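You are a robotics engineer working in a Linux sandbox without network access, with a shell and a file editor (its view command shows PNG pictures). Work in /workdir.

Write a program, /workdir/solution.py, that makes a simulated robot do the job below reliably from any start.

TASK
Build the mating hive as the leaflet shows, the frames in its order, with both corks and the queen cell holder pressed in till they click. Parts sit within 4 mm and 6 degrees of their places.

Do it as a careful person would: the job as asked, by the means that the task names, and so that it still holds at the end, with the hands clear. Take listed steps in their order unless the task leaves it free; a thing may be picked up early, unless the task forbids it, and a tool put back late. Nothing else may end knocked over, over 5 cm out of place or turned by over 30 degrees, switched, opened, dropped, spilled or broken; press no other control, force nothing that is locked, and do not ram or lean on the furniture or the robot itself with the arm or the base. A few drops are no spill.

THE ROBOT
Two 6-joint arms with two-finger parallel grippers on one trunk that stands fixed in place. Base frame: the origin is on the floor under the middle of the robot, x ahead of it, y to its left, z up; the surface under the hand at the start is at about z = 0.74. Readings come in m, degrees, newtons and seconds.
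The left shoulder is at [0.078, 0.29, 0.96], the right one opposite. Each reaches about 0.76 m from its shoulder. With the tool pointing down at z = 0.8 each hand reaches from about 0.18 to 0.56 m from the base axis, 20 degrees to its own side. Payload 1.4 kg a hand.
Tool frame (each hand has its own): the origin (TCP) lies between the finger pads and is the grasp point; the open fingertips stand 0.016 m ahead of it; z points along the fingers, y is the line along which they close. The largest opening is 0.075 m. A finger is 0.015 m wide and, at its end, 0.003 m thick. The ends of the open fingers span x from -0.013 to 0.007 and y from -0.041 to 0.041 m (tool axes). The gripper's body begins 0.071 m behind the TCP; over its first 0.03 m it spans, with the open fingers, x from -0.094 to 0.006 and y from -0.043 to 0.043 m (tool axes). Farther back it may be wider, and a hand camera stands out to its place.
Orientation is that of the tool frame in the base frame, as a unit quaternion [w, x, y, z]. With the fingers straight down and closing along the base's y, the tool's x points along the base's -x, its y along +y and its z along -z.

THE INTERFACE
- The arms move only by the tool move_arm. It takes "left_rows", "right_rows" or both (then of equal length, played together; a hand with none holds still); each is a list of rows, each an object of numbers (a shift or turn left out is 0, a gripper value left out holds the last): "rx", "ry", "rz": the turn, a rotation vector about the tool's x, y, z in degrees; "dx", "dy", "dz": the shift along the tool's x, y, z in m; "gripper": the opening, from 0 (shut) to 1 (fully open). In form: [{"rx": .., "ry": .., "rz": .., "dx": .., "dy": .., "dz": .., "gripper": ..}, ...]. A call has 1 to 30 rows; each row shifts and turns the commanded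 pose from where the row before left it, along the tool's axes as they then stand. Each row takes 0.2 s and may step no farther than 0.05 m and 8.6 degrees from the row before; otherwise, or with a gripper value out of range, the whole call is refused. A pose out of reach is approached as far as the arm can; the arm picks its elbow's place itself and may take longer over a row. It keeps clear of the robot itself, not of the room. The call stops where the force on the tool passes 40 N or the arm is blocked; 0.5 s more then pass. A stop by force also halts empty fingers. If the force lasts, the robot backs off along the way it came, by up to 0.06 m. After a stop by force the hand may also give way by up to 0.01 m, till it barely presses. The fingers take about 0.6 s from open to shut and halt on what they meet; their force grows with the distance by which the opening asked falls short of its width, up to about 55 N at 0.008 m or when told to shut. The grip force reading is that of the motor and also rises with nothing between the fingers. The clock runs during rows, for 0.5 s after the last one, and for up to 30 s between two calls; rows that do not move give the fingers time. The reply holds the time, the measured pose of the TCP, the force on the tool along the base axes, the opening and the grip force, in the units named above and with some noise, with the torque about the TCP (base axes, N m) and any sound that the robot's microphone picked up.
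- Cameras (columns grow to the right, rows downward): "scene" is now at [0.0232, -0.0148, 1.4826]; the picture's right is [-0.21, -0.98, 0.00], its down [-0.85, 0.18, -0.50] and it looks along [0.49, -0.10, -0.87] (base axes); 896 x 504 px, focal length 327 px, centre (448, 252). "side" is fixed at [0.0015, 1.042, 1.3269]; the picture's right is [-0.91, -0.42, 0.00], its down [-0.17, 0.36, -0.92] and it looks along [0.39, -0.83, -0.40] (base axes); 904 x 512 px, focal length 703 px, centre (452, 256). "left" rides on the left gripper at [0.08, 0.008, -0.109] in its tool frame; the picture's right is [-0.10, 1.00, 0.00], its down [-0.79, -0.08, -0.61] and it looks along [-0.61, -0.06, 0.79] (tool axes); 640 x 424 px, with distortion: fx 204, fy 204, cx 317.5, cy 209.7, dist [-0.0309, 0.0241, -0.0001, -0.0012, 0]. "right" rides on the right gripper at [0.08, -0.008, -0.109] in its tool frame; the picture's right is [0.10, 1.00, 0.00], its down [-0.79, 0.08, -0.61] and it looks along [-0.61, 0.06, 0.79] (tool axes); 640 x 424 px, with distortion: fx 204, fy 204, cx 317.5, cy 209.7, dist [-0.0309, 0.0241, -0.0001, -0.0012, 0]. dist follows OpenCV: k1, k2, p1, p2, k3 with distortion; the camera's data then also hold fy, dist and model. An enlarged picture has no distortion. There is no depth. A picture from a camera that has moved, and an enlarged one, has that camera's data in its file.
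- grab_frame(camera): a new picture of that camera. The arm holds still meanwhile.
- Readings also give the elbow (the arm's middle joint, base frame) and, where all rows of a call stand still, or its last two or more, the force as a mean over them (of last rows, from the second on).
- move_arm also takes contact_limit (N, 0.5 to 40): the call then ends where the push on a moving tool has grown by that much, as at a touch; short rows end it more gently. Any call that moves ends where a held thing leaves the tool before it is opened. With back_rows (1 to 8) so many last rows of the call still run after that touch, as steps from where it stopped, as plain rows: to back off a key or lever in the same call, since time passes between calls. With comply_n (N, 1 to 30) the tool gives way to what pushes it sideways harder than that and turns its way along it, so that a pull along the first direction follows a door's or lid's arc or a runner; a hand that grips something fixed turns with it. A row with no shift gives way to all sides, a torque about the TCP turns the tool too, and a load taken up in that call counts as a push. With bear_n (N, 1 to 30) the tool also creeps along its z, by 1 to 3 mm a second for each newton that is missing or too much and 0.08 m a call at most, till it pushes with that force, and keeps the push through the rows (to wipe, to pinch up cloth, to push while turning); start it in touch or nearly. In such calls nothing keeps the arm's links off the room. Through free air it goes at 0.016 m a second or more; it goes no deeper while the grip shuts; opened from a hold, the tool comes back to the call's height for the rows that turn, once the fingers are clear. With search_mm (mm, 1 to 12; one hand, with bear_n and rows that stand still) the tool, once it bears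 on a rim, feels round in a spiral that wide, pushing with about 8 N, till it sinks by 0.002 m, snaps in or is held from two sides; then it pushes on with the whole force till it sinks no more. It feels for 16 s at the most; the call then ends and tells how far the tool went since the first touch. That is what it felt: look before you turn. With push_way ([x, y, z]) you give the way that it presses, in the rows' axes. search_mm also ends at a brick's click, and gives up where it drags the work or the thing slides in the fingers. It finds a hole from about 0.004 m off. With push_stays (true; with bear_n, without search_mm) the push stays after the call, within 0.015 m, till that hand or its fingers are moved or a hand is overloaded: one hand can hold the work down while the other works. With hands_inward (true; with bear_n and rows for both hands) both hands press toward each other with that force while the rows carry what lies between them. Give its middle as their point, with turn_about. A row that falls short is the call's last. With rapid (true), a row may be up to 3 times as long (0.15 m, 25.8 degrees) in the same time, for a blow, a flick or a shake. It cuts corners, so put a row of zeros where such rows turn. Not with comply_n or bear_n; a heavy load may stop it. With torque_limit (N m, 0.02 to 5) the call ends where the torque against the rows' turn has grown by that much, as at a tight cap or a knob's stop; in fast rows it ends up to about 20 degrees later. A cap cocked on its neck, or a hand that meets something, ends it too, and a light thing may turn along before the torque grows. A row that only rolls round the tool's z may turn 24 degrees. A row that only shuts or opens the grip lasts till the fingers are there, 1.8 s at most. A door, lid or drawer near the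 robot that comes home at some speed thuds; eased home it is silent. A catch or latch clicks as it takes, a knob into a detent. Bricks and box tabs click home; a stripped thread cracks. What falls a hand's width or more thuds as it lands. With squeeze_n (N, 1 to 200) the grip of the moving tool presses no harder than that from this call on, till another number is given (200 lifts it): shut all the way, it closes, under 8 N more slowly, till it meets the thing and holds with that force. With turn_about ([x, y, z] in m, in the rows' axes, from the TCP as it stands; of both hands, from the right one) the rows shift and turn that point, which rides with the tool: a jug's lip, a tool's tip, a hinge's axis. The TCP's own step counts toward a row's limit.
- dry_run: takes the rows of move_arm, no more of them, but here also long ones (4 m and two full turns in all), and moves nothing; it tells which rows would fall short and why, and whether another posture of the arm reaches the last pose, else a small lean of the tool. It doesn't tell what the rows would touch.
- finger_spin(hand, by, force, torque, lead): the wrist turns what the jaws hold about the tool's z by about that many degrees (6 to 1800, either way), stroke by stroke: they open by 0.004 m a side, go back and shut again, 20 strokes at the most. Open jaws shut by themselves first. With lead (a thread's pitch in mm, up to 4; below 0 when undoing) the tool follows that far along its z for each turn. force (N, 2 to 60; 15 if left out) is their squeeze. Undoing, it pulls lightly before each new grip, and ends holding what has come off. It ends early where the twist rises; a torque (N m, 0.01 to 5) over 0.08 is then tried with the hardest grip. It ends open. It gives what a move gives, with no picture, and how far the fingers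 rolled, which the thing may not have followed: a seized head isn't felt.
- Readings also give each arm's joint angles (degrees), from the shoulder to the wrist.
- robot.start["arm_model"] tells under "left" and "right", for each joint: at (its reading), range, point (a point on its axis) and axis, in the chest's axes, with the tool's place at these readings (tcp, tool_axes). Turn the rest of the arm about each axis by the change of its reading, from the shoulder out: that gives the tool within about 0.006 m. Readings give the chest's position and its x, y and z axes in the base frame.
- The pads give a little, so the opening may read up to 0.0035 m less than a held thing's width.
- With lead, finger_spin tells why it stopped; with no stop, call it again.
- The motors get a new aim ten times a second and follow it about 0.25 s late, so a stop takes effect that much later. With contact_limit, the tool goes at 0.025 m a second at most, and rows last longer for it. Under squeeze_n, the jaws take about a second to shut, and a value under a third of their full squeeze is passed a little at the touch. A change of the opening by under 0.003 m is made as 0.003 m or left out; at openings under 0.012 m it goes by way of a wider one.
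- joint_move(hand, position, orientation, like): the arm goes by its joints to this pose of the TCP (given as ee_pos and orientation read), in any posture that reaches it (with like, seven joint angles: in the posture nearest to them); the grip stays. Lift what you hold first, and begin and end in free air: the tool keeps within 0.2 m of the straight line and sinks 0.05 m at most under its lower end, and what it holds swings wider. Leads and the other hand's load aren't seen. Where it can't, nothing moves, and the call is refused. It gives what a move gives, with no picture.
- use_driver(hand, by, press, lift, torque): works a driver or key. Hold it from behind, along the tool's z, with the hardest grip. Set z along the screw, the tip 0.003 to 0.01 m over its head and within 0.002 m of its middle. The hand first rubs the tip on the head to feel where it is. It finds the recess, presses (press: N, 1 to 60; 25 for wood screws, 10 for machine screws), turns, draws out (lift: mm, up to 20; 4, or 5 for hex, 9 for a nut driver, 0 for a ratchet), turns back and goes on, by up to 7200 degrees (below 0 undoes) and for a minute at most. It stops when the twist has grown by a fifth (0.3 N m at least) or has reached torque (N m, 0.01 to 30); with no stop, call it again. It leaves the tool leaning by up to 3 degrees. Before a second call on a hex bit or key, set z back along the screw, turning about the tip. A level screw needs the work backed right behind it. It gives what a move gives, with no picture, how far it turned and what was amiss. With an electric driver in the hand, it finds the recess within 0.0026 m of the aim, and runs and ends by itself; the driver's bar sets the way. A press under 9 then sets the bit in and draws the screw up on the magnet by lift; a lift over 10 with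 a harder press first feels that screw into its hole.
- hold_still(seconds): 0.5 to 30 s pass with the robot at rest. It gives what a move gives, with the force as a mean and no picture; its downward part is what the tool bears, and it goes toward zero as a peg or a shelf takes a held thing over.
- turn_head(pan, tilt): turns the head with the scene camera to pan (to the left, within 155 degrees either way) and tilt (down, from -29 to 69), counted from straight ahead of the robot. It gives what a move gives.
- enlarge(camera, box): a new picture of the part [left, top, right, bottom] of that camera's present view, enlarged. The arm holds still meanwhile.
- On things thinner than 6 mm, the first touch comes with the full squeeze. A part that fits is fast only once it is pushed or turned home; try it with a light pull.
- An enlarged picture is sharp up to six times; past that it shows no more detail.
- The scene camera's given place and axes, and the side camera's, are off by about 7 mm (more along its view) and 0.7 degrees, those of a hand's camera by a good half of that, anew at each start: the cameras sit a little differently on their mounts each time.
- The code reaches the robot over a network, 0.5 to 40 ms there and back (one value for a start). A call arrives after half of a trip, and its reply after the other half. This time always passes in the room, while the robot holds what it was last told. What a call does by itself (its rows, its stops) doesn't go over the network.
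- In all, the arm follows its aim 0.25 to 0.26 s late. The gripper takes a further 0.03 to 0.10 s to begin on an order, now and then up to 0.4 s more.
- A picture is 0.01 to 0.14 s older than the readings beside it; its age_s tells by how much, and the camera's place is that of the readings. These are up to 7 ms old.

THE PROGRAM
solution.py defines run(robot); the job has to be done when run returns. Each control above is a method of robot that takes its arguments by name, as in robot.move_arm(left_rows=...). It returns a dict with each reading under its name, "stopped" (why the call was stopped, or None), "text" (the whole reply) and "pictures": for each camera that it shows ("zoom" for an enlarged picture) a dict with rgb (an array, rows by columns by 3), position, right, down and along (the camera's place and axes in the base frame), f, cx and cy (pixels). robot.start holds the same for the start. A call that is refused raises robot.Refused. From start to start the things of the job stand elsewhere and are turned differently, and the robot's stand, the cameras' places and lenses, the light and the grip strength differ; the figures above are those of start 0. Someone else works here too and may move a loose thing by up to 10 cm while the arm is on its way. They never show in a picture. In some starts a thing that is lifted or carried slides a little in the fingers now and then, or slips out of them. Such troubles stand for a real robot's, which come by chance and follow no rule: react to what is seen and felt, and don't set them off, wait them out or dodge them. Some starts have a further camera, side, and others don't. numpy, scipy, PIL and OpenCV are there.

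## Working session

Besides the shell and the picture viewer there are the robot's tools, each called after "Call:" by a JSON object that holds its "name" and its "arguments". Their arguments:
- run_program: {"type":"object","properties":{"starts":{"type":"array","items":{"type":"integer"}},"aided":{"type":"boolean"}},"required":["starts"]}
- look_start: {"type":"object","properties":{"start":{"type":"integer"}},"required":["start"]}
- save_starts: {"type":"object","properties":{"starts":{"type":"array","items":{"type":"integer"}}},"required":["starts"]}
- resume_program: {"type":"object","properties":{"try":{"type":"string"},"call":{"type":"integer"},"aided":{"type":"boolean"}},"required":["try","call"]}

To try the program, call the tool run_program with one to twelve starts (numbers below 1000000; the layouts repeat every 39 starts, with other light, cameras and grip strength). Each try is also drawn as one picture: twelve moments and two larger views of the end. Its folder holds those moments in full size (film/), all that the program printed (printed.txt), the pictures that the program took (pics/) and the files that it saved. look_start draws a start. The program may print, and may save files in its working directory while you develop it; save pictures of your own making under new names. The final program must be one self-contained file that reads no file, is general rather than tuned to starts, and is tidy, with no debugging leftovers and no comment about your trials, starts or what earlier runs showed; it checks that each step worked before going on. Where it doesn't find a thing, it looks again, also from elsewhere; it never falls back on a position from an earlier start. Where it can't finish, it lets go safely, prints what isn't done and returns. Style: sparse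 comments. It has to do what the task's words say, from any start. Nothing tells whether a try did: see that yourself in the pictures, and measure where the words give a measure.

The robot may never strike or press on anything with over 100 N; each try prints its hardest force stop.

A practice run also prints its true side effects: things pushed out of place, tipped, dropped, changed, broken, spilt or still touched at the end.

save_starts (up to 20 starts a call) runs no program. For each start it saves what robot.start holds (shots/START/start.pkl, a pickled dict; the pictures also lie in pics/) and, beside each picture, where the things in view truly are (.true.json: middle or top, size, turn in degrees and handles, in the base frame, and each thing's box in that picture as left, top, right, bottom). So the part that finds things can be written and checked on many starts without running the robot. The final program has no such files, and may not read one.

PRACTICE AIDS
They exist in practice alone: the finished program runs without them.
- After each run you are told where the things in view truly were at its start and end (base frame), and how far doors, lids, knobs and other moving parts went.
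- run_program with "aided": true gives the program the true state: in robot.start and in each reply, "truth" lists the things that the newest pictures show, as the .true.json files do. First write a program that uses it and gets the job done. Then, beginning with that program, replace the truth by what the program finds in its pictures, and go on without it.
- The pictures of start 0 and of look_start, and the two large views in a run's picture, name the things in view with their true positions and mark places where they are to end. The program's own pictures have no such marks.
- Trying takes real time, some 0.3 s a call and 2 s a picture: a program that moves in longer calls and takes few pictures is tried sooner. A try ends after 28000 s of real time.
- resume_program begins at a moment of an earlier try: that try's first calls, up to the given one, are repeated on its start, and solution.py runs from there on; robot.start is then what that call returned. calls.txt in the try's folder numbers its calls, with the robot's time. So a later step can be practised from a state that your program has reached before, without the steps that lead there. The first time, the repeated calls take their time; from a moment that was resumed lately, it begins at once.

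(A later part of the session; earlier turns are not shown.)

```bash
cd /workdir; cat src/a_kin.py src/b_solid.py src/c_shapes.py
```

```text
"""Builds the mating hive: finds the parts by fitting their shapes to the pictures and sets them in by sight and feel."""
import functools
import itertools

import cv2
import numpy as np
from scipy import ndimage
from scipy.optimize import linear_sum_assignment
from scipy.spatial import ConvexHull
from scipy.spatial.transform import Rotation

MM = 1e-3
X, Y, Z = np.eye(3)
HANDS = ('left', 'right')
OTHER = {'left': 'right', 'right': 'left'}
SIDE = {'left': 1.0, 'right': -1.0}


# ---------------------------------------------------------------- poses

def unit(v):
    v = np.asarray(v, float)
    return v / max(np.linalg.norm(v), 1e-12)


def rot(vec):
    return cv2.Rodrigues(np.asarray(vec, float).reshape(3, 1))[0]


def rotvec(R):
    return Rotation.from_matrix(R[:3, :3]).as_rotvec()


def pose(p=(0, 0, 0), R=None):
    T = np.eye(4)
    T[:3, 3] = p
    if R is not None:
        T[:3, :3] = R[:3, :3]
    return T


def at(x=0.0, y=0.0, z=0.0):
    """A shift given in millimetres."""
    return pose((x * MM, y * MM, z * MM))


def turn(axis, degrees):
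    return pose(R=rot(unit(axis) * np.radians(degrees)))


def inv(T):
    return pose(-T[:3, :3].T @ T[:3, 3], T[:3, :3].T)


def carry(T, pts):
    return np.asarray(pts) @ T[:3, :3].T + T[:3, 3]


def shifted(T, d):
    return pose(T[:3, 3] + d, T)


def yaw_of(T):
    return np.degrees(np.arctan2(T[1, 0], T[0, 0]))


def gap(A, B):
    """Distance (m) and angle (degrees) between two poses."""
    c = (np.sum(A[:3, :3] * B[:3, :3]) - 1) / 2
    return np.linalg.norm(A[:3, 3] - B[:3, 3]), np.degrees(np.arccos(np.clip(c, -1, 1)))


def blend(A, B, s):
    return pose(A[:3, 3] * (1 - s) + B[:3, 3] * s, A[:3, :3] @ rot(s * rotvec(inv(A) @ B)))


def tool_pose(p, z, y):
    z = unit(z)
    y = unit(y - z * np.dot(y, z))
    return pose(p, np.column_stack([np.cross(y, z), y, z]))


# ---------------------------------------------------------------- arms

UPPER, FORE, BEND, LINK = 0.264, 0.25224, np.radians(13.76), 0.074
WRIST = np.array([0.044, 0.0, 0.1663])
SHOULDER_Z = 0.96
Q_LOW = np.array([-148.0, -88, 2, -88, 2, -118])
Q_HIGH = np.array([173.0, 118, 175, 88, 178, 118])


def arm_base(hand):
    return np.array([0.06, 0.3 * SIDE[hand], SHOULDER_Z])


def arm_chain(hand, q):
    """Tool poses and the joints' points and axes for joint angles q (n by 6, degrees)."""
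    a = np.radians(np.atleast_2d(q))
    m = SIDE[hand]
    az = -m * a[:, 0]
    e = np.stack([np.cos(az), np.sin(az), 0 * az], 1)
    s = np.stack([-np.sin(az), np.cos(az), 0 * az], 1)

    def lean(t):
        return e * np.sin(t)[:, None] + Z * np.cos(t)[:, None]

    shoulder = arm_base(hand) + 0.02 * e
    elbow = shoulder + UPPER * lean(a[:, 1])
    pitch = elbow + FORE * lean(a[:, 1] + a[:, 2] - BEND)
    link = lean(a[:, 1] + a[:, 2] + a[:, 3])
    wrist = pitch + LINK * link
    swing = (m * (a[:, 4] - np.pi / 2))[:, None]
    z = link * np.cos(swing) + s * np.sin(swing)
    y0 = s * np.cos(swing) - link * np.sin(swing)
    x0 = np.cross(y0, z)
    roll = (-m * a[:, 5])[:, None]
    x = x0 * np.cos(roll) + y0 * np.sin(roll)
    T = np.tile(np.eye(4), (len(a), 1, 1))
    T[:, :3, 0], T[:, :3, 1], T[:, :3, 2] = x, np.cross(z, x), z
    T[:, :3, 3] = wrist + T[:, :3, :3] @ WRIST
    points = np.stack([arm_base(hand) + 0 * e, shoulder, elbow, pitch, wrist, wrist], 1)
    axes = np.stack([-m * Z + 0 * e, s, s, s, -m * x0, -m * z], 1)
    return T, points, axes


def arm_solve(hand, T):
    """Joint angles for tool poses T (n by 4 by 4), and the reach that is left (mm)."""
    T = np.asarray(T).reshape(-1, 4, 4)
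    m = SIDE[hand]
    w = T[:, :3, 3] - T[:, :3, :3] @ WRIST - arm_base(hand)
    az = np.arctan2(w[:, 1], w[:, 0])
    e = np.stack([np.cos(az), np.sin(az), 0 * az], 1)
    s = np.stack([-np.sin(az), np.cos(az), 0 * az], 1)
    z = T[:, :3, 2]
    swing = np.arcsin(np.clip(np.sum(z * s, 1), -1, 1))
    total = np.arctan2(np.sum(z * e, 1), z[:, 2]) % (2 * np.pi)
    link = e * np.sin(total)[:, None] + Z * np.cos(total)[:, None]
    r = np.hypot(w[:, 0], w[:, 1]) - 0.02 - LINK * np.sin(total)
    h = w[:, 2] - LINK * np.cos(total)
    span = np.hypot(r, h)
    bend = np.arccos(np.clip((span ** 2 - UPPER ** 2 - FORE ** 2) / (2 * UPPER * FORE), -1, 1))
    q2 = np.arctan2(r, h) - np.arctan2(FORE * np.sin(bend), UPPER + FORE * np.cos(bend))
    y0 = s * np.cos(swing)[:, None] - link * np.sin(swing)[:, None]
    x = T[:, :3, 0]
    roll = np.arctan2(np.sum(x * y0, 1), np.sum(x * np.cross(y0, z), 1))
    q = np.degrees(np.stack([-m * az, q2, bend + BEND, total - q2 - bend - BEND, m * swing + np.pi / 2, -m * roll], 1))
    return q, (UPPER + FORE - span) / MM


class Chain:
    """An arm's kinematics, with what pictures have shown of its errors: joint offsets, joint play, a shift and a drift."""

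    SPREAD = np.repeat([2.2, 0.4, 0.008, 0.0015], [6, 6, 3, 3])
    FADES = np.repeat([False, True, False, True], [6, 6, 3, 3])

    def __init__(self, hand):
        self.hand = hand
        self.error, self.doubt = np.zeros(18), np.diag(self.SPREAD ** 2)

    @property
    def offset(self):
        return self.error[:6] + self.error[6:12]

    @property
    def shift(self):
        return self.error[12:15] + self.error[15:]

    def forward(self, q):
        """True tool poses and joint points for joint readings."""
        T, points, _ = arm_chain(self.hand, q + self.offset)
        T[:, :3, 3] += self.shift
        return T, points + self.shift

    def solve(self, T):
        """Joint readings for true tool poses, and the room left to the limits (below 0: out of reach)."""
        q, spare = arm_solve(self.hand, pose(-self.shift) @ np.asarray(T))
        q = q - self.offset
        bend = np.radians(q[:, 2]) - BEND
        stretch = np.sign(bend) * (1 - np.cos(bend / 2)) * (UPPER + FORE) / MM
        return q, np.min([np.minimum(q - Q_LOW, Q_HIGH - q).min(1), spare + 2, stretch], 0)

    def effect(self, q):
        """How the errors shift and turn the tool."""
        T, points, axes = [a[0] for a in arm_chain(self.hand, q + self.offset)]
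        J = np.radians(np.hstack([np.cross(axes, T[:3, 3] - points), axes]).T)
        return np.hstack([J, J, np.eye(6, 3), np.eye(6, 3)])

    def travel(self, degrees):
        keep = np.where(self.FADES, np.exp(-degrees / 60), 1)
        self.error = keep * self.error
        self.doubt = self.doubt * np.outer(keep, keep) + np.diag(self.SPREAD ** 2 * (1 - keep ** 2 + 0.04 * self.FADES))

    def ways(self, q):
        H = self.effect(q)
        return np.linalg.cholesky(H @ self.doubt @ H.T)

    def learn(self, q, T, doubt):
        """Takes in that the tool is truly at T, give or take doubt."""
        H = self.effect(q)
        K = self.doubt @ H.T @ np.linalg.inv(H @ self.doubt @ H.T)
        for _ in range(3):
            now = self.forward(q)[0][0]
            self.error = self.error + K @ np.r_[T[:3, 3] - now[:3, 3], rotvec(T @ inv(now))]
        self.doubt = self.doubt - K @ H @ self.doubt + K @ doubt @ K.T


# ---------------------------------------------------------------- shapes (millimetres)

# Brightness, red and yellow of each paint against the table top: facing up, and facing sideways.
PAINT = {
    'table': (0, 0, 0, 0, 0, 0), 'oak': (.19, .07, .18, -.46, .21, .29), 'pine': (.36, -.07, .06, -.25, .06, .17),
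    'white': (.58, -.18, -.18, .1, -.11, -.04), 'paper': (.45, -.15, -.14, .15, -.13, -.08),
    'yellow': (.38, -.1, .3, -.12, .08, .63), 'green': (.16, -.53, -.12, -.42, -.48, .02),
    'red': (.19, .42, .13, -.26, .53, .22), 'scarlet': (.15, .52, .15, -.3, .85, .38),
    'blue': (.25, -.51, -.55, -.45, -.45, -.56), 'slate': (.03, -.3, -.3, -.5, -.23, -.24),
    'ridge': (.01, .23, .16, -.66, .28, .17), 'steel': (.22, -.16, -.13, 0, .01, .13), 'cork': (.3, 0, .15, -.4, .14, .23),
    'knob': (.06, .11, .2, -.5, .21, .29), 'orange': (.28, .12, .36, -.25, .42, .52), 'cell': (.36, -.05, .22, 0, .06, .3),
    'wax': (0, .05, .34, -.45, .02, .21), 'comb': (-.35, .25, .14, -.78, .04, .03), 'hole': (-.43, .03, .08, -.43, .03, .08),
    'black': (-.6, -.19, -.2, -.7, -.17, -.18), 'any': (.3, 0, 0, -.2, 0, 0),
}
PAINTS = list(PAINT)
TONES = np.array(list(PAINT.values())).reshape(-1, 2, 3)


class Solid:
    """A convex piece: its corners, face planes and edges."""

    def __init__(self, corners, paint, smooth=False):
        self.corners = np.asarray(corners, float) * MM
        self.paint = PAINTS.index(paint)
        hull = ConvexHull(self.corners)
        planes, face = [], []
        for eq in hull.equations:
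            same = [i for i, p in enumerate(planes) if p[:3] @ eq[:3] > 0.9999]
            face.append(same[0] if same else len(planes))
            if not same:
                planes.append(eq)
        self.planes = np.array(planes)
        self.edges = []
        for i, (tri, near) in enumerate(zip(hull.simplices, hull.neighbors)):
            for k in range(3):
                if near[k] > i and face[near[k]] != face[i]:
                    n1, n2 = self.planes[face[i], :3], self.planes[face[near[k]], :3]
                    self.edges.append((tri[k - 1], tri[k - 2], n1, n2, smooth and n1 @ n2 > 0.9))

    def depth(self, pts):
        """Signed distance of points from the nearest face (below 0: inside)."""
        return (pts @ self.planes[:, :3].T + self.planes[:, 3]).max(-1)


def block(xs, ys, zs, paint):
    xs, ys = [(-v / 2, v / 2) if np.isscalar(v) else v for v in (xs, ys)]
    return Solid(list(itertools.product(xs, ys, zs)), paint)


def slab(outline, ys, paint):
    """An outline in x and z, drawn out along y."""
    ys = (-ys / 2, ys / 2) if np.isscalar(ys) else ys
    return Solid([(x, y, z) for x, z in outline for y in ys], paint)


def beam(outline, xs, paint):
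    """An outline in y and z, drawn out along x."""
    return Solid([(x, y, z) for y, z in outline for x in xs], paint)


def peg(x, y, rings, paint):
    """A turned piece given by (diameter, z) rings."""
    t = np.arange(24) * np.pi / 12
    return Solid([(x + d / 2 * np.cos(a), y + d / 2 * np.sin(a), z) for d, z in rings for a in t], paint, True)


def bore(x, z, across, thick):
    """A hole through a plate that stands along x and z."""
    t = np.arange(12) * np.pi / 6
    return slab(np.c_[x + across / 2 * np.cos(t), z + across / 2 * np.sin(t)], thick + 0.1, 'hole')


class Shape:
    """Convex pieces, with points along the edges that a picture can show."""

    def __init__(self, solids, marks=()):
        self.solids = list(solids) + list(marks)
        self.hard = list(solids)
        self.corners = np.vstack([s.corners for s in self.solids])
        self.first = np.cumsum([0] + [len(s.corners) for s in self.solids])
        ends, share, facts = [], [], []
        for s, first in zip(self.solids, self.first):
            for a, b, n1, n2, smooth in s.edges:
                n = int(np.linalg.norm(s.corners[a] - s.corners[b]) / MM + 0.7)
                for k in range(n):
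                    ends.append((first + a, first + b))
                    share.append((k + 0.5) / n)
                    facts.append((*n1, *n2, smooth))
        ends, share, facts = np.array(ends), np.array(share)[:, None], np.array(facts)
        a, b = self.corners[ends[:, 0]], self.corners[ends[:, 1]]
        pts, n1, n2 = a + share * (b - a), facts[:, :3], facts[:, 3:6]
        buried = np.zeros((3, len(pts)), bool)
        for k, d in enumerate((n1 + n2, n1 - n2, n2 - n1)):
            for s in self.solids:
                buried[k] |= s.depth(pts + 0.1 * MM * d) < -1e-7
        keep = ~buried[0] & (np.abs(np.sum(n1 * n2, 1)) > 0.1) | ~buried.all(0)
        self.ends, self.share = ends[keep], share[keep]
        self.pts, self.n1, self.n2, self.smooth = pts[keep], n1[keep], n2[keep], facts[keep, 6] > 0
        self.dirs = ((b - a) / np.linalg.norm(b - a, axis=1)[:, None])[keep]
        self.rank = (np.arange(len(self.pts)) * 0.6180339887) % 1
        self.low, self.high = self.corners.min(0), self.corners.max(0)
        self.centre = (self.low + self.high) / 2
        self.radius = np.linalg.norm(self.high - self.low) / 2


class Thing:
    """A shape at a pose; base is the fixture that it sits in, if any, and home tells that it is at its place in the hive."""

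    def __init__(self, name, shape, T=None):
        self.name, self.shape, self.T = name, shape, T
        self.base, self.sure, self.home = None, True, False

    @property
    def centre(self):
        return carry(self.T, self.shape.centre)

    @property
    def corners(self):
        return carry(self.T, self.shape.corners)

    def off(self, T):
        """How far each corner is from where it would be at pose T (mm)."""
        return (self.corners - carry(T, self.shape.corners)) / MM


BOTH = (1, -1)


def span(s, a, b):
    return s * a, s * b


def hive_shape():
    solids = [block(280, 144, (0, 24), 'oak'), block((140, 168), 100, (8, 24), 'yellow')]
    for sx, sy in itertools.product(BOTH, BOTH):
        for xs, ys in (((115, 136), (48, 68)), ((110, 115), (62.6, 68)), ((110, 115), (42, 51.4)),
                       ((115, 119.4), (42, 48)), ((130.6, 136), (42, 48))):
            solids.append(block(span(sx, *xs), span(sy, *ys), (24, 128), 'oak'))
    return Shape(solids)


def board(xs, high, paint):
    """An upright board with a tapered foot."""
    (a, b), rings = xs, ((1.6, 0), (0, 3), (0, high))
    return Solid([(x, y, z) for d, z in rings for x in (a + d, b - d) for y in (d - 5, 5 - d)], paint)


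def side_shape():
    solids = [board((-114, 114), 80, 'white')]
    for k in range(-4, 5):
        a, b = max(28 * k - 8.2, -114), min(28 * k + 8.2, 114)
        solids.append(slab([(a, 80), (b, 80), (b, 89.6), (b - 1.7, 92), (a + 1.7, 92), (a, 89.6)], 10, 'white'))
    return Shape(solids)


def end_shape(paint, half, low, high):
    solids = [block(95, 10, (high, 92), paint)] + ([board((-47.5, 47.5), low, paint)] if low else [])
    for s in BOTH:
        xs = sorted(span(s, half, 47.5))
        solids += [block(xs, 10, (low, high), paint) if low else board(xs, high, paint),
                   block(span(s, 18.8, 24), (-9.6, -5), (0, 36), 'steel'), block(span(s, 14, 24), (-12.4, -9.6), (0, 36), 'steel')]
    return Shape(solids)


def slide_shape(paint, holes):
    plate = slab([(s * x, z) for x, z in ((16, 0), (18, 2), (18, 62)) for s in BOTH], 3, paint)
    return Shape([plate, block(13.8, (-18.5, -1.5), (46, 62), paint)], [bore(*hole, 3) for hole in holes])


def frame_shape(paint, body):
    return Shape([block(span(s, 51, 62), 10, (68, 80), paint) for s in BOTH] + body)


def comb_frame(paint, comb, thick):
    return frame_shape(paint, [block(102, 15, (68, 80), paint), block(88, 14.8, (0, 6), 'pine'), block(76, thick, (6, 68), comb)]
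                       + [block(span(s, 38, 44), 14.8, (6, 68), 'pine') for s in BOTH])


def feeder_shape():
    return frame_shape('green', [block(78, 14, (0, 3), 'green')] + [
        b for s in BOTH for b in (block(span(s, 42, 51), 15, (68, 80), 'green'), block(84, span(s, 7, 10), (0, 80), 'green'),
                                  block(span(s, 39, 42), 14, (0, 80), 'green'))])


def rack_shape():
    solids = [block(128, 296, (0, 6.5), 'pine')]
    for s in BOTH:
        solids += [block(span(s, 52, 62), 296, (67, 80), 'pine')]
        solids += [block(span(s, 52, 62), span(t, 133, 148), (6.5, 67), 'pine') for t in BOTH]
        solids += [block(span(s, 52, 62), (36 * k - 9, 36 * k + 9), (80, 84), 'pine') for k in range(-3, 4)]
    return Shape(solids)


def stand_shape():
    solids = [block(243, (-26.5, 118), (0, 8), 'pine')]
    for s, t in itertools.product(BOTH, BOTH):
        solids += [block((62 * s + 31 * u, 62 * s + 45 * u), span(t, 5.8, 11.8), (8, 30), 'oak') for u in BOTH]
        solids += [block(span(s, 63, 77), (y + 5.8 * t, y + 11.8 * t), (8, 30), 'oak') for y in (50, 98)]
    return Shape(solids)


def tray_shape():
    solids = [block(235, 44, (0, 8), 'pine'), block((-117.5, -67.5), 44, (8, 28), 'pine')]
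    solids += [block((x - 16, x + 16), span(s, 1.8, 9), (8, 32), 'pine') for x in (40.5, 94.5) for s in BOTH]
    return Shape(solids, [peg(-92.5, 0, ((14.2, 27), (14.2, 28.05)), 'hole')])


def crown_shape():
    solids = [block(218, 124, (0, 6), 'pine')]
    for s in BOTH:
        solids += [block(span(s, 109, 130), 82, (0, 6), 'pine'), peg(42 * s, 0, ((13.6, 6), (13.6, 22)), 'knob'),
                   peg(42 * s, 0, ((18, 22), (18, 27)), 'knob')]
    return Shape(solids, [peg(x, 0, ((d, 1), (d, 6.05)), 'hole') for x, d in ((-84, 16), (0, 13.7), (84, 16))])


def roof_shape():
    return Shape([beam([(0, 53), (0, 48), (83 * s, 23), (83 * s, 18)], (-149, 149), 'slate') for s in BOTH]
                 + [block(297, 20, (48, 72), 'ridge'),
                    beam([(-78, 0), (78, 0), (78, 19), (0, 48), (-78, 19)], (-144, 144), 'ridge')])


def cork_shape():
    return Shape([peg(0, 0, ((14, 0), (14, 5.8)), 'cork'), peg(0, 0, ((24, 5.8), (24, 20.8)), 'cork')])


def holder_shape():
    return Shape([peg(0, 0, ((21.6, 0), (21.6, 15.4)), 'orange'), peg(0, 0, ((12, -5.6), (12, 0)), 'orange'),
                  peg(0, 0, ((9.7, -5.6), (8, -18.6), (3, -23)), 'cell')])


def leaflet_shape():
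    return Shape([beam([(0, 4), (1, 3), (146, 267), (145, 268)], (-210, 210), 'paper')])


SHAPES = {
    'hive': hive_shape(), 'rack': rack_shape(), 'stand': stand_shape(), 'tray': tray_shape(), 'leaflet': leaflet_shape(),
    'side wall': side_shape(), 'entrance wall': end_shape('yellow', 13, 0, 8), 'vent wall': end_shape('green', 11, 14, 40),
    'entrance slide': slide_shape('scarlet', [(-6, 5, 7), (6, 5, 7)]), 'feeder': feeder_shape(),
    'vent slide': slide_shape('blue', itertools.product((-7, 0, 7), (18.5, 26.5, 34.5), [3])),
    'honey frame': comb_frame('yellow', 'wax', 18), 'dark frame': comb_frame('red', 'comb', 18),
    'wax frame': comb_frame('white', 'wax', 3),
    'dummy': frame_shape('blue', [block(102, 15, (68, 80), 'blue'), block(88, 8.6, (0, 68), 'blue')]),
    'crown board': crown_shape(), 'cork': cork_shape(), 'holder': holder_shape(), 'roof': roof_shape(),
}
```

```bash
cd /workdir; cat src/d_see.py src/e_find.py
```

```text
# ---------------------------------------------------------------- pictures

TABLE_Z = 0.74
BANDS = (7, 11, 17)
TONE = np.array([[0.25, 0.25, 0.25], [1.0, -1.0, 0.0], [0.4, 0.4, -0.8]], np.float32)


def tone(rgb):
    """Brightness and two colour axes, on a log scale."""
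    return np.log(np.asarray(rgb, np.float32) + 25) @ TONE.T


class View:
    """A picture without distortion and the pose of its camera (x right, y down, z along)."""

    def __init__(self, pic):
        self.f, self.c = float(pic['f']), np.array([pic['cx'], pic['cy']], float) - 0.5
        self.rgb = np.ascontiguousarray(pic['rgb'], np.uint8)
        if pic.get('dist') is not None:
            K = np.array([[self.f, 0, self.c[0]], [0, self.f, self.c[1]], [0, 0, 1]])
            self.rgb = cv2.undistort(self.rgb, K, np.array(pic['dist'], float))
        self.size = np.array(self.rgb.shape[1::-1])
        self.told = tool_pose(pic['position'], pic['along'], np.array(pic['down'], float))
        self.T, self.close = self.told, bool(self.told[2, 3] < 1.3)
        self.soft = cv2.GaussianBlur(self.rgb.astype(np.float32), (0, 0), 0.8)

    def pixels(self, local):
        return local[..., :2] / np.maximum(local[..., 2:], 1e-3) * self.f + self.c

    def project(self, pts):
        return self.pixels(carry(inv(self.T), pts))

    def rays(self, uv):
        uv = np.asarray(uv, float)
        return np.concatenate([(uv - self.c) / self.f, np.ones(uv.shape[:-1] + (1,))], -1)

    def on_level(self, uv, z):
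        d = self.rays(uv) @ self.T[:3, :3].T
        return self.T[:3, 3] + d * ((z - self.T[2, 3]) / d[..., 2:])

    def inside(self, uv, rim=3):
        return np.all((uv >= rim) & (uv <= self.size - 1 - rim), -1)

    def cast(self, uv, things):
        """What the rays through these pixels meet first: depth, index of the thing, index of the paint, expected tone."""
        rays = self.rays(uv)
        depth, who = np.full(len(uv), np.inf), np.full(len(uv), -1)
        paint, up = np.zeros(len(uv), int), np.ones(len(uv))
        for k, thing in enumerate(things):
            M = inv(self.T) @ thing.T
            shape = thing.shape
            local = carry(M, shape.corners)
            px = self.pixels(local)
            low, high = np.minimum.reduceat(px, shape.first[:-1]), np.maximum.reduceat(px, shape.first[:-1])
            ahead = np.maximum.reduceat(local[:, 2], shape.first[:-1]) > 0.01
            some = np.flatnonzero(np.all((uv >= px.min(0)) & (uv <= px.max(0)), 1))
            if not len(some):
                continue
            u, v = uv[some].T
            eye, dirs = inv(M)[:3, 3], rays[some] @ M[:3, :3]
            for j in np.flatnonzero(ahead & np.all((high >= 0) & (low <= self.size), 1)):
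                pick = np.flatnonzero((u >= low[j, 0]) & (u <= high[j, 0]) & (v >= low[j, 1]) & (v <= high[j, 1]))
                if not len(pick):
                    continue
                solid = shape.solids[j]
                slope = dirs[pick] @ solid.planes[:, :3].T
                t = -(solid.planes[:, :3] @ eye + solid.planes[:, 3]) / np.where(slope == 0, 1e-12, slope)
                enter = np.where(slope < 0, t, -np.inf)
                face, near = enter.argmax(1), enter.max(1)
                hit = (near < np.where(slope >= 0, t, np.inf).min(1)) & (near > 0) & (near < depth[some[pick]])
                i = some[pick[hit]]
                depth[i], who[i], paint[i] = near[hit], k, solid.paint
                up[i] = solid.planes[face[hit], :3] @ thing.T[2, :3]
        up = np.clip(up, -0.3, 1)[:, None]
        return depth, who, paint, TONES[paint, 0] * up + TONES[paint, 1] * (1 - up)


class Edges:
    """The visible edge points of some things in a view, and how well the picture fits them at each offset."""

    def __init__(self, view, things, hiders, reach, most):
        self.view = view
        rows = []
        for k, thing in enumerate(things):
            s, M = thing.shape, inv(view.T) @ thing.T
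            sight = inv(M)[:3, 3] - s.pts
            f1, f2 = np.sum(sight * s.n1, 1) > 0, np.sum(sight * s.n2, 1) > 0
            local = carry(M, s.pts)
            uv = view.pixels(local)
            along = view.pixels(local + 0.1 * MM * s.dirs @ M[:3, :3].T) - uv
            pace = np.linalg.norm(along, axis=1) * 10 + 1e-9
            i = np.flatnonzero(np.where(s.smooth, f1 != f2, f1 | f2) & (local[:, 2] > 0.02) & view.inside(uv, 4)
                               & (s.rank < pace / 2.5))
            rank = s.rank[i] / pace[i]
            i = i[np.argsort(rank)[:most]]
            rows.append((np.full(len(i), k), i, local[i], uv[i], along[i] * 10 / pace[i, None]))
        who, index, local, uv, along = [np.concatenate(c) for c in zip(*rows)]
        normal = along[:, ::-1] * [-1, 1]
        n = len(uv)
        self.uv = uv
        if not n:
            return
        probes = np.vstack([uv] + [uv + s * d * normal for d in (1.6,) + BANDS * view.close for s in (-1, 1)])
        depth, hit, _, colour = view.cast(probes, list(things) + list(hiders))
        depth, hit, colour = depth.reshape(-1, n), hit.reshape(-1, n), colour.reshape(-1, n, 3)
        step = colour[2] - colour[1]
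        size = np.linalg.norm(step, axis=1)
        jump = np.abs(np.minimum(depth[1], 9) - np.minimum(depth[2], 9)) > 0.008
        clear = (depth[0] > local[:, 2] - 0.6 * MM) & np.all((depth[1:3] > local[:, 2] - 0.01) | (hit[1:3] == who), 0)
        same = (hit[3:].reshape(-1, 2, n) == hit[1:3]) & (hit[1:3] >= 0) & (np.abs(colour[3:].reshape(-1, 2, n, 3) - colour[1:3]).max(-1) < 0.01)
        ahead = view.rays(uv) @ view.T[2, :3] < -0.1
        blind = view.close & np.any(hit[1:3] < 0, 0) & ~(ahead & np.all(np.abs(view.on_level(uv, TABLE_Z)[:, :2] - (0.45, -0.2)) < (0.3, 0.6), 1))
        keep = clear & ((size > 0.06) | jump) & (carry(view.T, local)[:, 2] > TABLE_Z - 0.02)
        self.who, self.index, self.local = who[keep], index[keep], local[keep]
        self.uv, self.normal, self.along = uv[keep], normal[keep], along[keep]
        self.step, self.flat = (step * ~blind[:, None])[keep], np.cumprod(same, 0).sum(0)[:, keep]
        self.trust = np.clip(size / 0.25 + 0.6 * jump * view.close, 0.3, 1)[keep]
        self.reach = int(reach)
        if len(self.uv):
            self.measure()

    def measure(self):
        t = np.arange(-self.reach - 3, self.reach + 4, dtype=np.float32)
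        line = (self.uv[:, None] + t[:, None] * self.normal[:, None]).astype(np.float32)
        strip = 0
        for s in (-1.5, 0, 1.5):
            m = line + (s * self.along[:, None]).astype(np.float32)
            strip = strip + cv2.remap(self.view.soft, m[..., 0], m[..., 1], cv2.INTER_LINEAR, borderMode=cv2.BORDER_REPLICATE) / 3
        shade = tone(strip)
        self.slope = np.linalg.norm(strip[:, 4:-2] - strip[:, 2:-4], axis=2)
        step = shade[:, 5:-1] - shade[:, 1:-5]
        size = np.linalg.norm(step, axis=2)
        want = self.step[:, None] + X * np.clip(step[..., :1] - self.step[:, None, :1], -0.25, 0.25) * self.view.close
        agree = np.sum(step * want, 2) / (size * np.linalg.norm(want, axis=2) + 1e-6)
        want = np.linalg.norm(self.step, axis=1)[:, None]
        agree = np.where(want > 0.06, 0.08 + 0.92 * np.clip(agree + 0.1, 0, 1) ** 2, 0.7)
        peak = self.slope >= ndimage.maximum_filter1d(self.slope, 3, axis=1)
        peak[:, [0, -1]] = False
        half = 0.03 + 0.25 * want
        clutter = np.zeros(self.slope.shape, np.float32)
        for k, band in enumerate(BANDS):
            for s, flat in zip((-1, 1), self.flat):
                kernel = (s * np.arange(-band, band + 1) > 3) & (np.abs(np.arange(-band, band + 1)) < band - 1)
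                clutter = np.maximum(clutter, cv2.dilate(self.slope, kernel[None].astype(np.uint8)) * (flat == k + 1)[:, None])
        self.score = peak * agree * size ** 2 / (size ** 2 + half ** 2) * self.slope / (self.slope + 5) / (1 + (clutter / (0.6 * self.slope + 6)) ** 2)

    def pull(self):
        """How far each point moves across its edge (pixels) per metre that it shifts in the room."""
        z = self.local[:, 2:]
        g = np.hstack([self.normal, -np.sum(self.normal * self.local[:, :2], 1, keepdims=True) / z]) * self.view.f / z
        return g @ self.view.T[:3, :3].T

    def match(self, offset, width):
        """The best edge near the given offsets: its offset and score."""
        t = np.arange(-self.reach, self.reach + 1)
        rows = np.arange(len(offset))
        k = np.clip((self.score / (1 + ((t - offset[:, None]) / width) ** 2)).argmax(1), 1, len(t) - 2)
        a, b, c = [self.slope[rows, k + d] for d in (-1, 0, 1)]
        return t[k] + np.clip((a - c) / np.minimum(2 * (a - 2 * b + c), -1e-6), -0.6, 0.6), self.score[rows, k]


def leeway(mm, degrees, axes=None):
    """The ways (shift, turn) in which a pose may be off, as columns of one standard deviation."""
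    R = np.eye(3) if axes is None else axes[:3, :3]
    sigma = np.r_[np.broadcast_to(mm, 3) * MM, np.radians(np.broadcast_to(degrees, 3))]
    return (np.kron(np.eye(2), R) * sigma)[:, sigma > 0]


def motion(twist, pivot):
    R = rot(twist[3:])
    return pose(pivot + twist[:3] - R @ pivot, R)


class Unknown:
    """Things, or cameras, that are off by one common rigid motion about a pivot."""

    def __init__(self, members, pivot, ways):
        self.members, self.pivot, self.ways = list(members), np.array(pivot, float), ways
        self.start = [m.T for m in members]
        self.x, self.doubt = np.zeros(ways.shape[1]), ways @ ways.T

    def leave(self, member):
        kept = [(m, T) for m, T in zip(self.members, self.start) if m is not member]
        self.members, self.start = [m for m, _ in kept], [T for _, T in kept]

    def set(self, x):
        self.x = x
        M = motion(self.ways @ x, self.pivot)
        for m, T in zip(self.members, self.start):
            m.T = M @ T

    def effect(self, edges, things):
        g, pts = edges.pull(), carry(edges.view.T, edges.local)
        J = np.hstack([g, np.cross(pts - self.pivot - self.ways[:3] @ self.x, g)]) @ self.ways
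        if edges.view in self.members:
            return -J
        return J * np.isin(edges.who, [k for k, t in enumerate(things) if t in self.members])[:, None]


def hunt(sets, J, x, rng):
    """A wide search for the unknowns, on the edge scores at hand."""
    reach = max(e.reach for e in sets)
    score = np.vstack([np.pad(e.score * e.trust[:, None], ((0, 0), (reach - e.reach,) * 2)) for e in sets]).astype(np.float32)
    rows = np.arange(len(score))[:, None] * (2 * reach + 1)
    strength, basis = np.linalg.eigh(J.T @ J / len(J))
    strength = np.sqrt(np.maximum(strength, 1e-9))
    tries = rng.standard_normal((len(x), 1500)) * rng.uniform(0.2, 1.4, 1500) - x[:, None]
    tries[:, 0] = 0
    width = max(1.5, reach / 5)
    while True:
        wide = cv2.GaussianBlur(cv2.dilate(score, np.ones((1, 2 * int(width / 2) + 1))), (0, 1), width / 2)
        wide -= 0.7 * wide.mean(1, keepdims=True)
        wide[:, [0, -1]] = 0
        k = np.clip(J.astype(np.float32) @ tries.astype(np.float32) + (reach + 0.5), 0, 2 * reach).astype(np.int32)
        worth = wide.ravel()[k + rows].sum(0) / (len(J) + 25) - 0.002 * np.sum((tries + x[:, None]) ** 2, 0)
        best = tries[:, np.argsort(-worth)[:24]]
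        if width < 1.2:
            return best[:, 0]
        spread = np.minimum(0.45 * width / strength, 0.5)[:, None]
        tries = np.tile(best, 25) + basis @ (spread * rng.standard_normal((len(x), 600)) * rng.uniform(0.2, 1, 600))
        tries[:, :24] = best
        width *= 0.75


def merit_of(shares):
    shares = np.array(list(shares.values())).reshape(-1, 2)
    return shares[:, 0] @ shares[:, 1] / (shares[:, 1].sum() + 8)


def fit(views, things, hiders, unknowns, most=500, wide=True, tries=1):
    """Moves the unknowns till the things' edges lie on the pictures' edges. Returns each thing's share of matched edge."""
    results, start = [], [u.x for u in unknowns]
    for seed in range(tries):
        for u, x in zip(unknowns, start):
            u.set(x)
        shares = descend(views, things, hiders, unknowns, most, wide and seed != 1, np.random.default_rng(seed))
        results.append((merit_of(shares) - 0.004 * sum(u.x @ u.x for u in unknowns), shares, [(u.x, u.doubt) for u in unknowns]))
        if results[-1][0] > 0.75:
            break
    _, shares, states = max(results, key=lambda r: r[0])
    for u, (x, u.doubt) in zip(unknowns, states):
        u.set(x)
    return shares


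def descend(views, things, hiders, unknowns, most, wide, rng):
    cuts = np.cumsum([len(u.x) for u in unknowns])[:-1]
    share = {t: (0.0, 0) for t in things}
    for stage in range(0 if wide else 1, 3 if things else 0):
        sets = [Edges(v, things, hiders, 6, most // 2 if stage == 0 else most) for v in views]
        sets = [e for e in sets if len(e.uv) > 4]
        if not sets:
            break
        Js = [np.hstack([u.effect(e, things) for u in unknowns]) for e in sets]
        J, x = np.vstack(Js), np.concatenate([u.x for u in unknowns])
        dx = np.zeros(len(x))
        if stage == 0:
            for e, Je in zip(sets, Js):
                e.reach = int(np.clip(2.5 * np.percentile(np.linalg.norm(Je, axis=1), 85), 6, 90))
                e.measure()
            dx = hunt(sets, J, x, rng)
        trust = np.concatenate([e.trust for e in sets])
        for width in (2.5, 1.8, 1.2, 1.0, 1.0):
            found, score = np.hstack([e.match(Je @ dx, 1.5 * width) for e, Je in zip(sets, Js)])
            miss = found - J @ dx
            w = 0.6 * trust * score / (1 + (miss / width) ** 2) ** 2
            H = (J.T * w) @ J + np.eye(len(x))
            dx = dx + np.linalg.solve(H, J.T @ (w * miss) - x - dx)
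        spread = np.linalg.inv(H)
        for u, i in zip(unknowns, np.split(np.arange(len(x)), cuts)):
            u.set((x + dx)[i])
            u.doubt = u.ways @ spread[np.ix_(i, i)] @ u.ways.T
        who = np.concatenate([e.who for e in sets])
        good = np.minimum(score / 0.4, 1) * (np.abs(found - J @ dx) < 1.6)
        share = {t: (np.sum((good * trust)[who == k]) / (np.sum(trust[who == k]) + 1e-6), int(np.sum(who == k)))
                 for k, t in enumerate(things)}
    return share


def mosaic(pics):
    """One picture made of enlarged tiles of the same camera."""
    f = pics[0]['f']
    boxes = np.array([np.array([-p['cx'], -p['cy'], p['rgb'].shape[1] - p['cx'], p['rgb'].shape[0] - p['cy']]) * f / p['f'] for p in pics])
    low, high = np.ceil(boxes[:, :2].min(0)), np.floor(boxes[:, 2:].max(0))
    size = tuple(int(v) for v in high - low)
    rgb = np.zeros(size[::-1] + (3,), np.uint8)
    for p, box in zip(pics, boxes):
        k = f / p['f']
        M = np.column_stack([k * np.eye(2), box[:2] - low + (k - 1) / 2])
        cv2.warpAffine(p['rgb'], M, size, rgb, cv2.INTER_CUBIC, cv2.BORDER_TRANSPARENT)
    return View({**pics[0], 'rgb': rgb, 'cx': -low[0], 'cy': -low[1]})


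# ---------------------------------------------------------------- finding things

REGION = np.array([[0.1, -0.95], [0.95, 0.5]])


def in_region(p):
    return np.all((p[..., :2] > REGION[0]) & (p[..., :2] < REGION[1]), -1)


class Colours:
    """How much more each pixel of a shrunken view looks like each paint than like the table."""

    def __init__(self, view, known):
        self.view = view
        self.step = max(1, int(view.f / 400), int(view.f * 0.0015 / (view.T[2, 3] - TABLE_Z)))
        w, h = view.size // self.step
        self.tone = tone(cv2.resize(view.rgb[:h * self.step, :w * self.step], (w, h), interpolation=cv2.INTER_AREA))
        self.uv = (np.stack(np.meshgrid(np.arange(w), np.arange(h)), -1) + 0.5) * self.step - 0.5
        self.ground = view.on_level(self.uv, TABLE_Z)
        self.open = (view.rays(self.uv) @ view.T[2, :3] < -0.1) & (view.rgb[::self.step, ::self.step].max(2)[:h, :w] > 0)
        self.open[[0, -1]] = self.open[:, [0, -1]] = False
        self.cover(known)
        near = self.open & in_region(self.ground) & (np.linalg.norm(self.tone[..., 1:] - (0.19, 0.21), axis=2) < 0.12)
        self.tone -= np.median(self.tone[near], 0) if near.sum() > 50 else np.array([3.57, 0.19, 0.21], np.float32)
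        self.maps = {}

    def cover(self, things):
        mask = np.ones(self.open.shape, np.uint8)
        for thing in things:
            local = carry(inv(self.view.T) @ thing.T, thing.shape.corners)
            px = (self.view.pixels(local) + 0.5) / self.step - 0.5
            for a, b in zip(thing.shape.first, thing.shape.first[1:]):
                if local[a:b, 2].max() > 0.01:
                    cv2.fillConvexPoly(mask, cv2.convexHull(np.round(px[a:b].clip(-2e4, 2e4)).astype(np.int32)), 0)
        self.open &= mask > 0

    def like(self, paint):
        if paint not in self.maps:
            if PAINTS[paint] == 'any':
                like = np.max([self.like(PAINTS.index(p)) for p in ('red', 'yellow', 'green', 'blue')], 0)
            else:
                top, flank = TONES[paint].astype(np.float32)
                scale = 1 / np.array([0.22] + [0.05 + 0.14 * np.linalg.norm(top[1:] + flank[1:]) / 2] * 2, np.float32)
                d, way = (self.tone - top) * scale, (flank - top) * scale
                s = np.clip(d @ way / (way @ way + 1e-6), -0.4, 1.2)
                like = 1 / (1 + np.sum((d - s[..., None] * way) ** 2, 2) / 2) ** 2
            if PAINTS[paint] == 'paper':
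                like = cv2.morphologyEx(like, cv2.MORPH_CLOSE, np.ones((int(0.055 * self.view.f / self.step),) * 2))
            self.maps[paint] = like
        return self.maps[paint]

    def odds(self, paint):
        like = self.like(paint)
        return np.where(self.open, 1.5 * like / (like + self.like(0) + 0.15) - 0.5, 0)

    def index(self, pts):
        h, w = self.open.shape
        px = ((self.view.project(pts) + 0.5) / self.step).astype(np.int32)
        return px[..., 1].clip(0, h - 1) * w + px[..., 0].clip(0, w - 1)


def turned_about_z(pts, angle):
    c, s = np.cos(angle)[..., None], np.sin(angle)[..., None]
    return np.stack([c * pts[..., 0] - s * pts[..., 1], s * pts[..., 0] + c * pts[..., 1], pts[..., 2] + 0 * c], -1)


def templates(view, group, rng, turns, count=110):
    """For each turn of a group to the line of sight: points on what is seen of it, their paints, and points just outside."""
    corners = np.vstack([carry(t.T, t.shape.corners) for t in group])
    middle = view.on_level(view.c, TABLE_Z) if view.T[2, 2] < -0.5 else np.r_[view.T[:2, 3] + 0.2 * view.T[:2, 2], TABLE_Z]
    sight = np.arctan2(*(middle - view.T[:3, 3])[1::-1])
    points, paints, areas = [], [], []
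    for k in range(turns):
        T = pose(middle, rot(Z * (sight + 2 * np.pi * k / turns)))
        px = view.project(carry(T, corners))
        pace = np.sqrt(np.prod(np.ptp(px, axis=0)) / 700)
        grid = np.stack(np.meshgrid(*[np.arange(a - 2 * pace, b + 2 * pace, pace) for a, b in zip(px.min(0), px.max(0))]), -1)
        uv = grid.reshape(-1, 2) + rng.uniform(-0.3, 0.3, (grid.size // 2, 2)) * pace
        depth, who, paint, _ = view.cast(uv, [Thing('', t.shape, T @ t.T) for t in group])
        seen = (who >= 0).reshape(grid.shape[:2])
        rim = np.flatnonzero(ndimage.binary_dilation(seen, iterations=2) & ~seen)
        on = np.flatnonzero(seen)
        weight = np.bincount(paint[on])[paint[on]] ** -0.5
        on, rim = rng.choice(on, count, p=weight / weight.sum()), rng.choice(rim, count // 2)
        points.append(carry(inv(T), np.vstack([carry(view.T, view.rays(uv[on]) * depth[on, None]), view.on_level(uv[rim], TABLE_Z)])))
        paints.append(paint[on])
        areas.append(seen.sum() * pace ** 2)
    return np.array(points), np.array(paints), np.array(areas) / max(areas)


def propose(colours, group, rng, allowed, most=4, turns=16):
    """The places on the table (score, pose) where a group of things, given about the origin, fits the colours best."""
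    view = colours.view
    points, paints, areas = templates(view, group, rng, turns)
    used, paints = np.unique(paints, return_inverse=True)
    paints = paints.reshape(turns, -1)
    odds = np.array([colours.odds(p).ravel() for p in used], np.float32)
    main = np.bincount(paints.ravel()).argmax()
    count, size = paints.shape[1], np.ptp(points[..., :2])

    def judge(x):
        k = np.round((x[:, 2] - np.arctan2(x[:, 1] - view.T[1, 3], x[:, 0] - view.T[0, 3])) * turns / (2 * np.pi)).astype(int) % turns
        i = colours.index(turned_about_z(points[k], x[:, 2]) + np.c_[x[:, :2], np.full(len(x), TABLE_Z)][:, None])
        score = odds[paints[k], i[:, :count]].mean(1) - 0.6 * odds[main, i[:, count:]].clip(0).mean(1)
        return np.where(in_region(x) & allowed(x), score * areas[k] ** 0.3, -1)

    def seeds(paint, n):
        weight = odds[paint].clip(0).astype(float) ** 2 * in_region(colours.ground).ravel()
        weight = weight / (cv2.blur(weight.reshape(colours.open.shape), (31, 31)).ravel().clip(0) + 0.1) + 1e-12
        uv = colours.uv.reshape(-1, 2)[rng.choice(len(weight), n, p=weight / weight.sum())]
        k, j = np.array(np.nonzero(paints == paint))[:, rng.integers(np.sum(paints == paint), size=n)]
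        p = view.on_level(uv, TABLE_Z + points[k, j, 2:])
        yaw = np.arctan2(p[:, 1] - view.T[1, 3], p[:, 0] - view.T[0, 3]) + (k + rng.uniform(-0.5, 0.5, n)) * 2 * np.pi / turns
        return np.c_[p[:, :2] - turned_about_z(points[k, j][:, None], yaw)[:, 0, :2], yaw]

    x = np.vstack([seeds(paint, int(12000 * n / paints.size)) for paint, n in enumerate(np.bincount(paints.ravel())) if n > 0.15 * paints.size])
    x = x[np.argsort(~allowed(x), kind='stable')[:max(500, np.sum(allowed(x)))]]
    for keep, spread in ((60, 0.1), (40, 0.06), (24, 0.035), (12, 0.02), (8, 0.012), (most, 0)):
        score, best = judge(x), []
        free = score.copy()
        for _ in range(keep):
            best.append(free.argmax())
            d = x - x[best[-1]]
            free[(np.hypot(d[:, 0], d[:, 1]) < 0.25 * size) & (np.cos(d[:, 2]) > 0.8)] = -9
        x = x[best]
        if spread:
            x = np.vstack([x, np.repeat(x, 40, 0) + rng.standard_normal((40 * keep, 3)) * spread * (size, size, 3)])
    return [(s, pose((a, b, TABLE_Z), rot(Z * c))) for s, (a, b, c) in zip(score[best], x)]


def lying(shape, up):
    """A shape's pose on the ground at the origin with one of its own directions upward."""
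    up = unit(up)
    R = tool_pose((0, 0, 0), up, Y if abs(up[1]) < 0.9 else Z).T
    middle = carry(R, shape.centre)
    return pose((-middle[0], -middle[1], -carry(R, shape.corners)[:, 2].min()), R)


def sight_axes(view, p):
    return tool_pose(p, p - view.T[:3, 3], view.T[:3, 1])


def anywhere(x):
    return x[:, 0] < 0.78


def around(p, radius):
    return lambda x: np.linalg.norm(x[:, :2] - p[:2], axis=1) < radius


def find(colours, groups, hiders, allowed=anywhere, lean=0.5, good=0.85):
    """Where one of some groups is in the view, fitted to its edges: (merit, things)."""
    best = (0.0, None)
    for seed in range(4):
        rng = np.random.default_rng(seed)
        guesses = sorted(((s, k, T) for k, g in enumerate(groups) for s, T in propose(colours, g, rng, allowed)), key=lambda g: -g[0])
        for score, k, T in guesses[:1 + 3 * len(groups)]:
            if score < max(0.05, 0.5 * guesses[0][0]):
                break
            things = [Thing(t.name, t.shape, T @ t.T) for t in groups[k]]
            centre, slack = things[0].centre, max(3.0, 70 * things[0].shape.radius)
            ways = np.hstack([leeway((slack, slack, 4 + lean / 3), 0, sight_axes(colours.view, centre)), leeway(0, (lean, lean, 4))])
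            merit = merit_of(fit([colours.view], things, hiders, [Unknown(things, centre, ways)], 150)) + 0.5 * score
            if merit > best[0]:
                best = merit, things
        if best[0] > good:
            break
    return best
```

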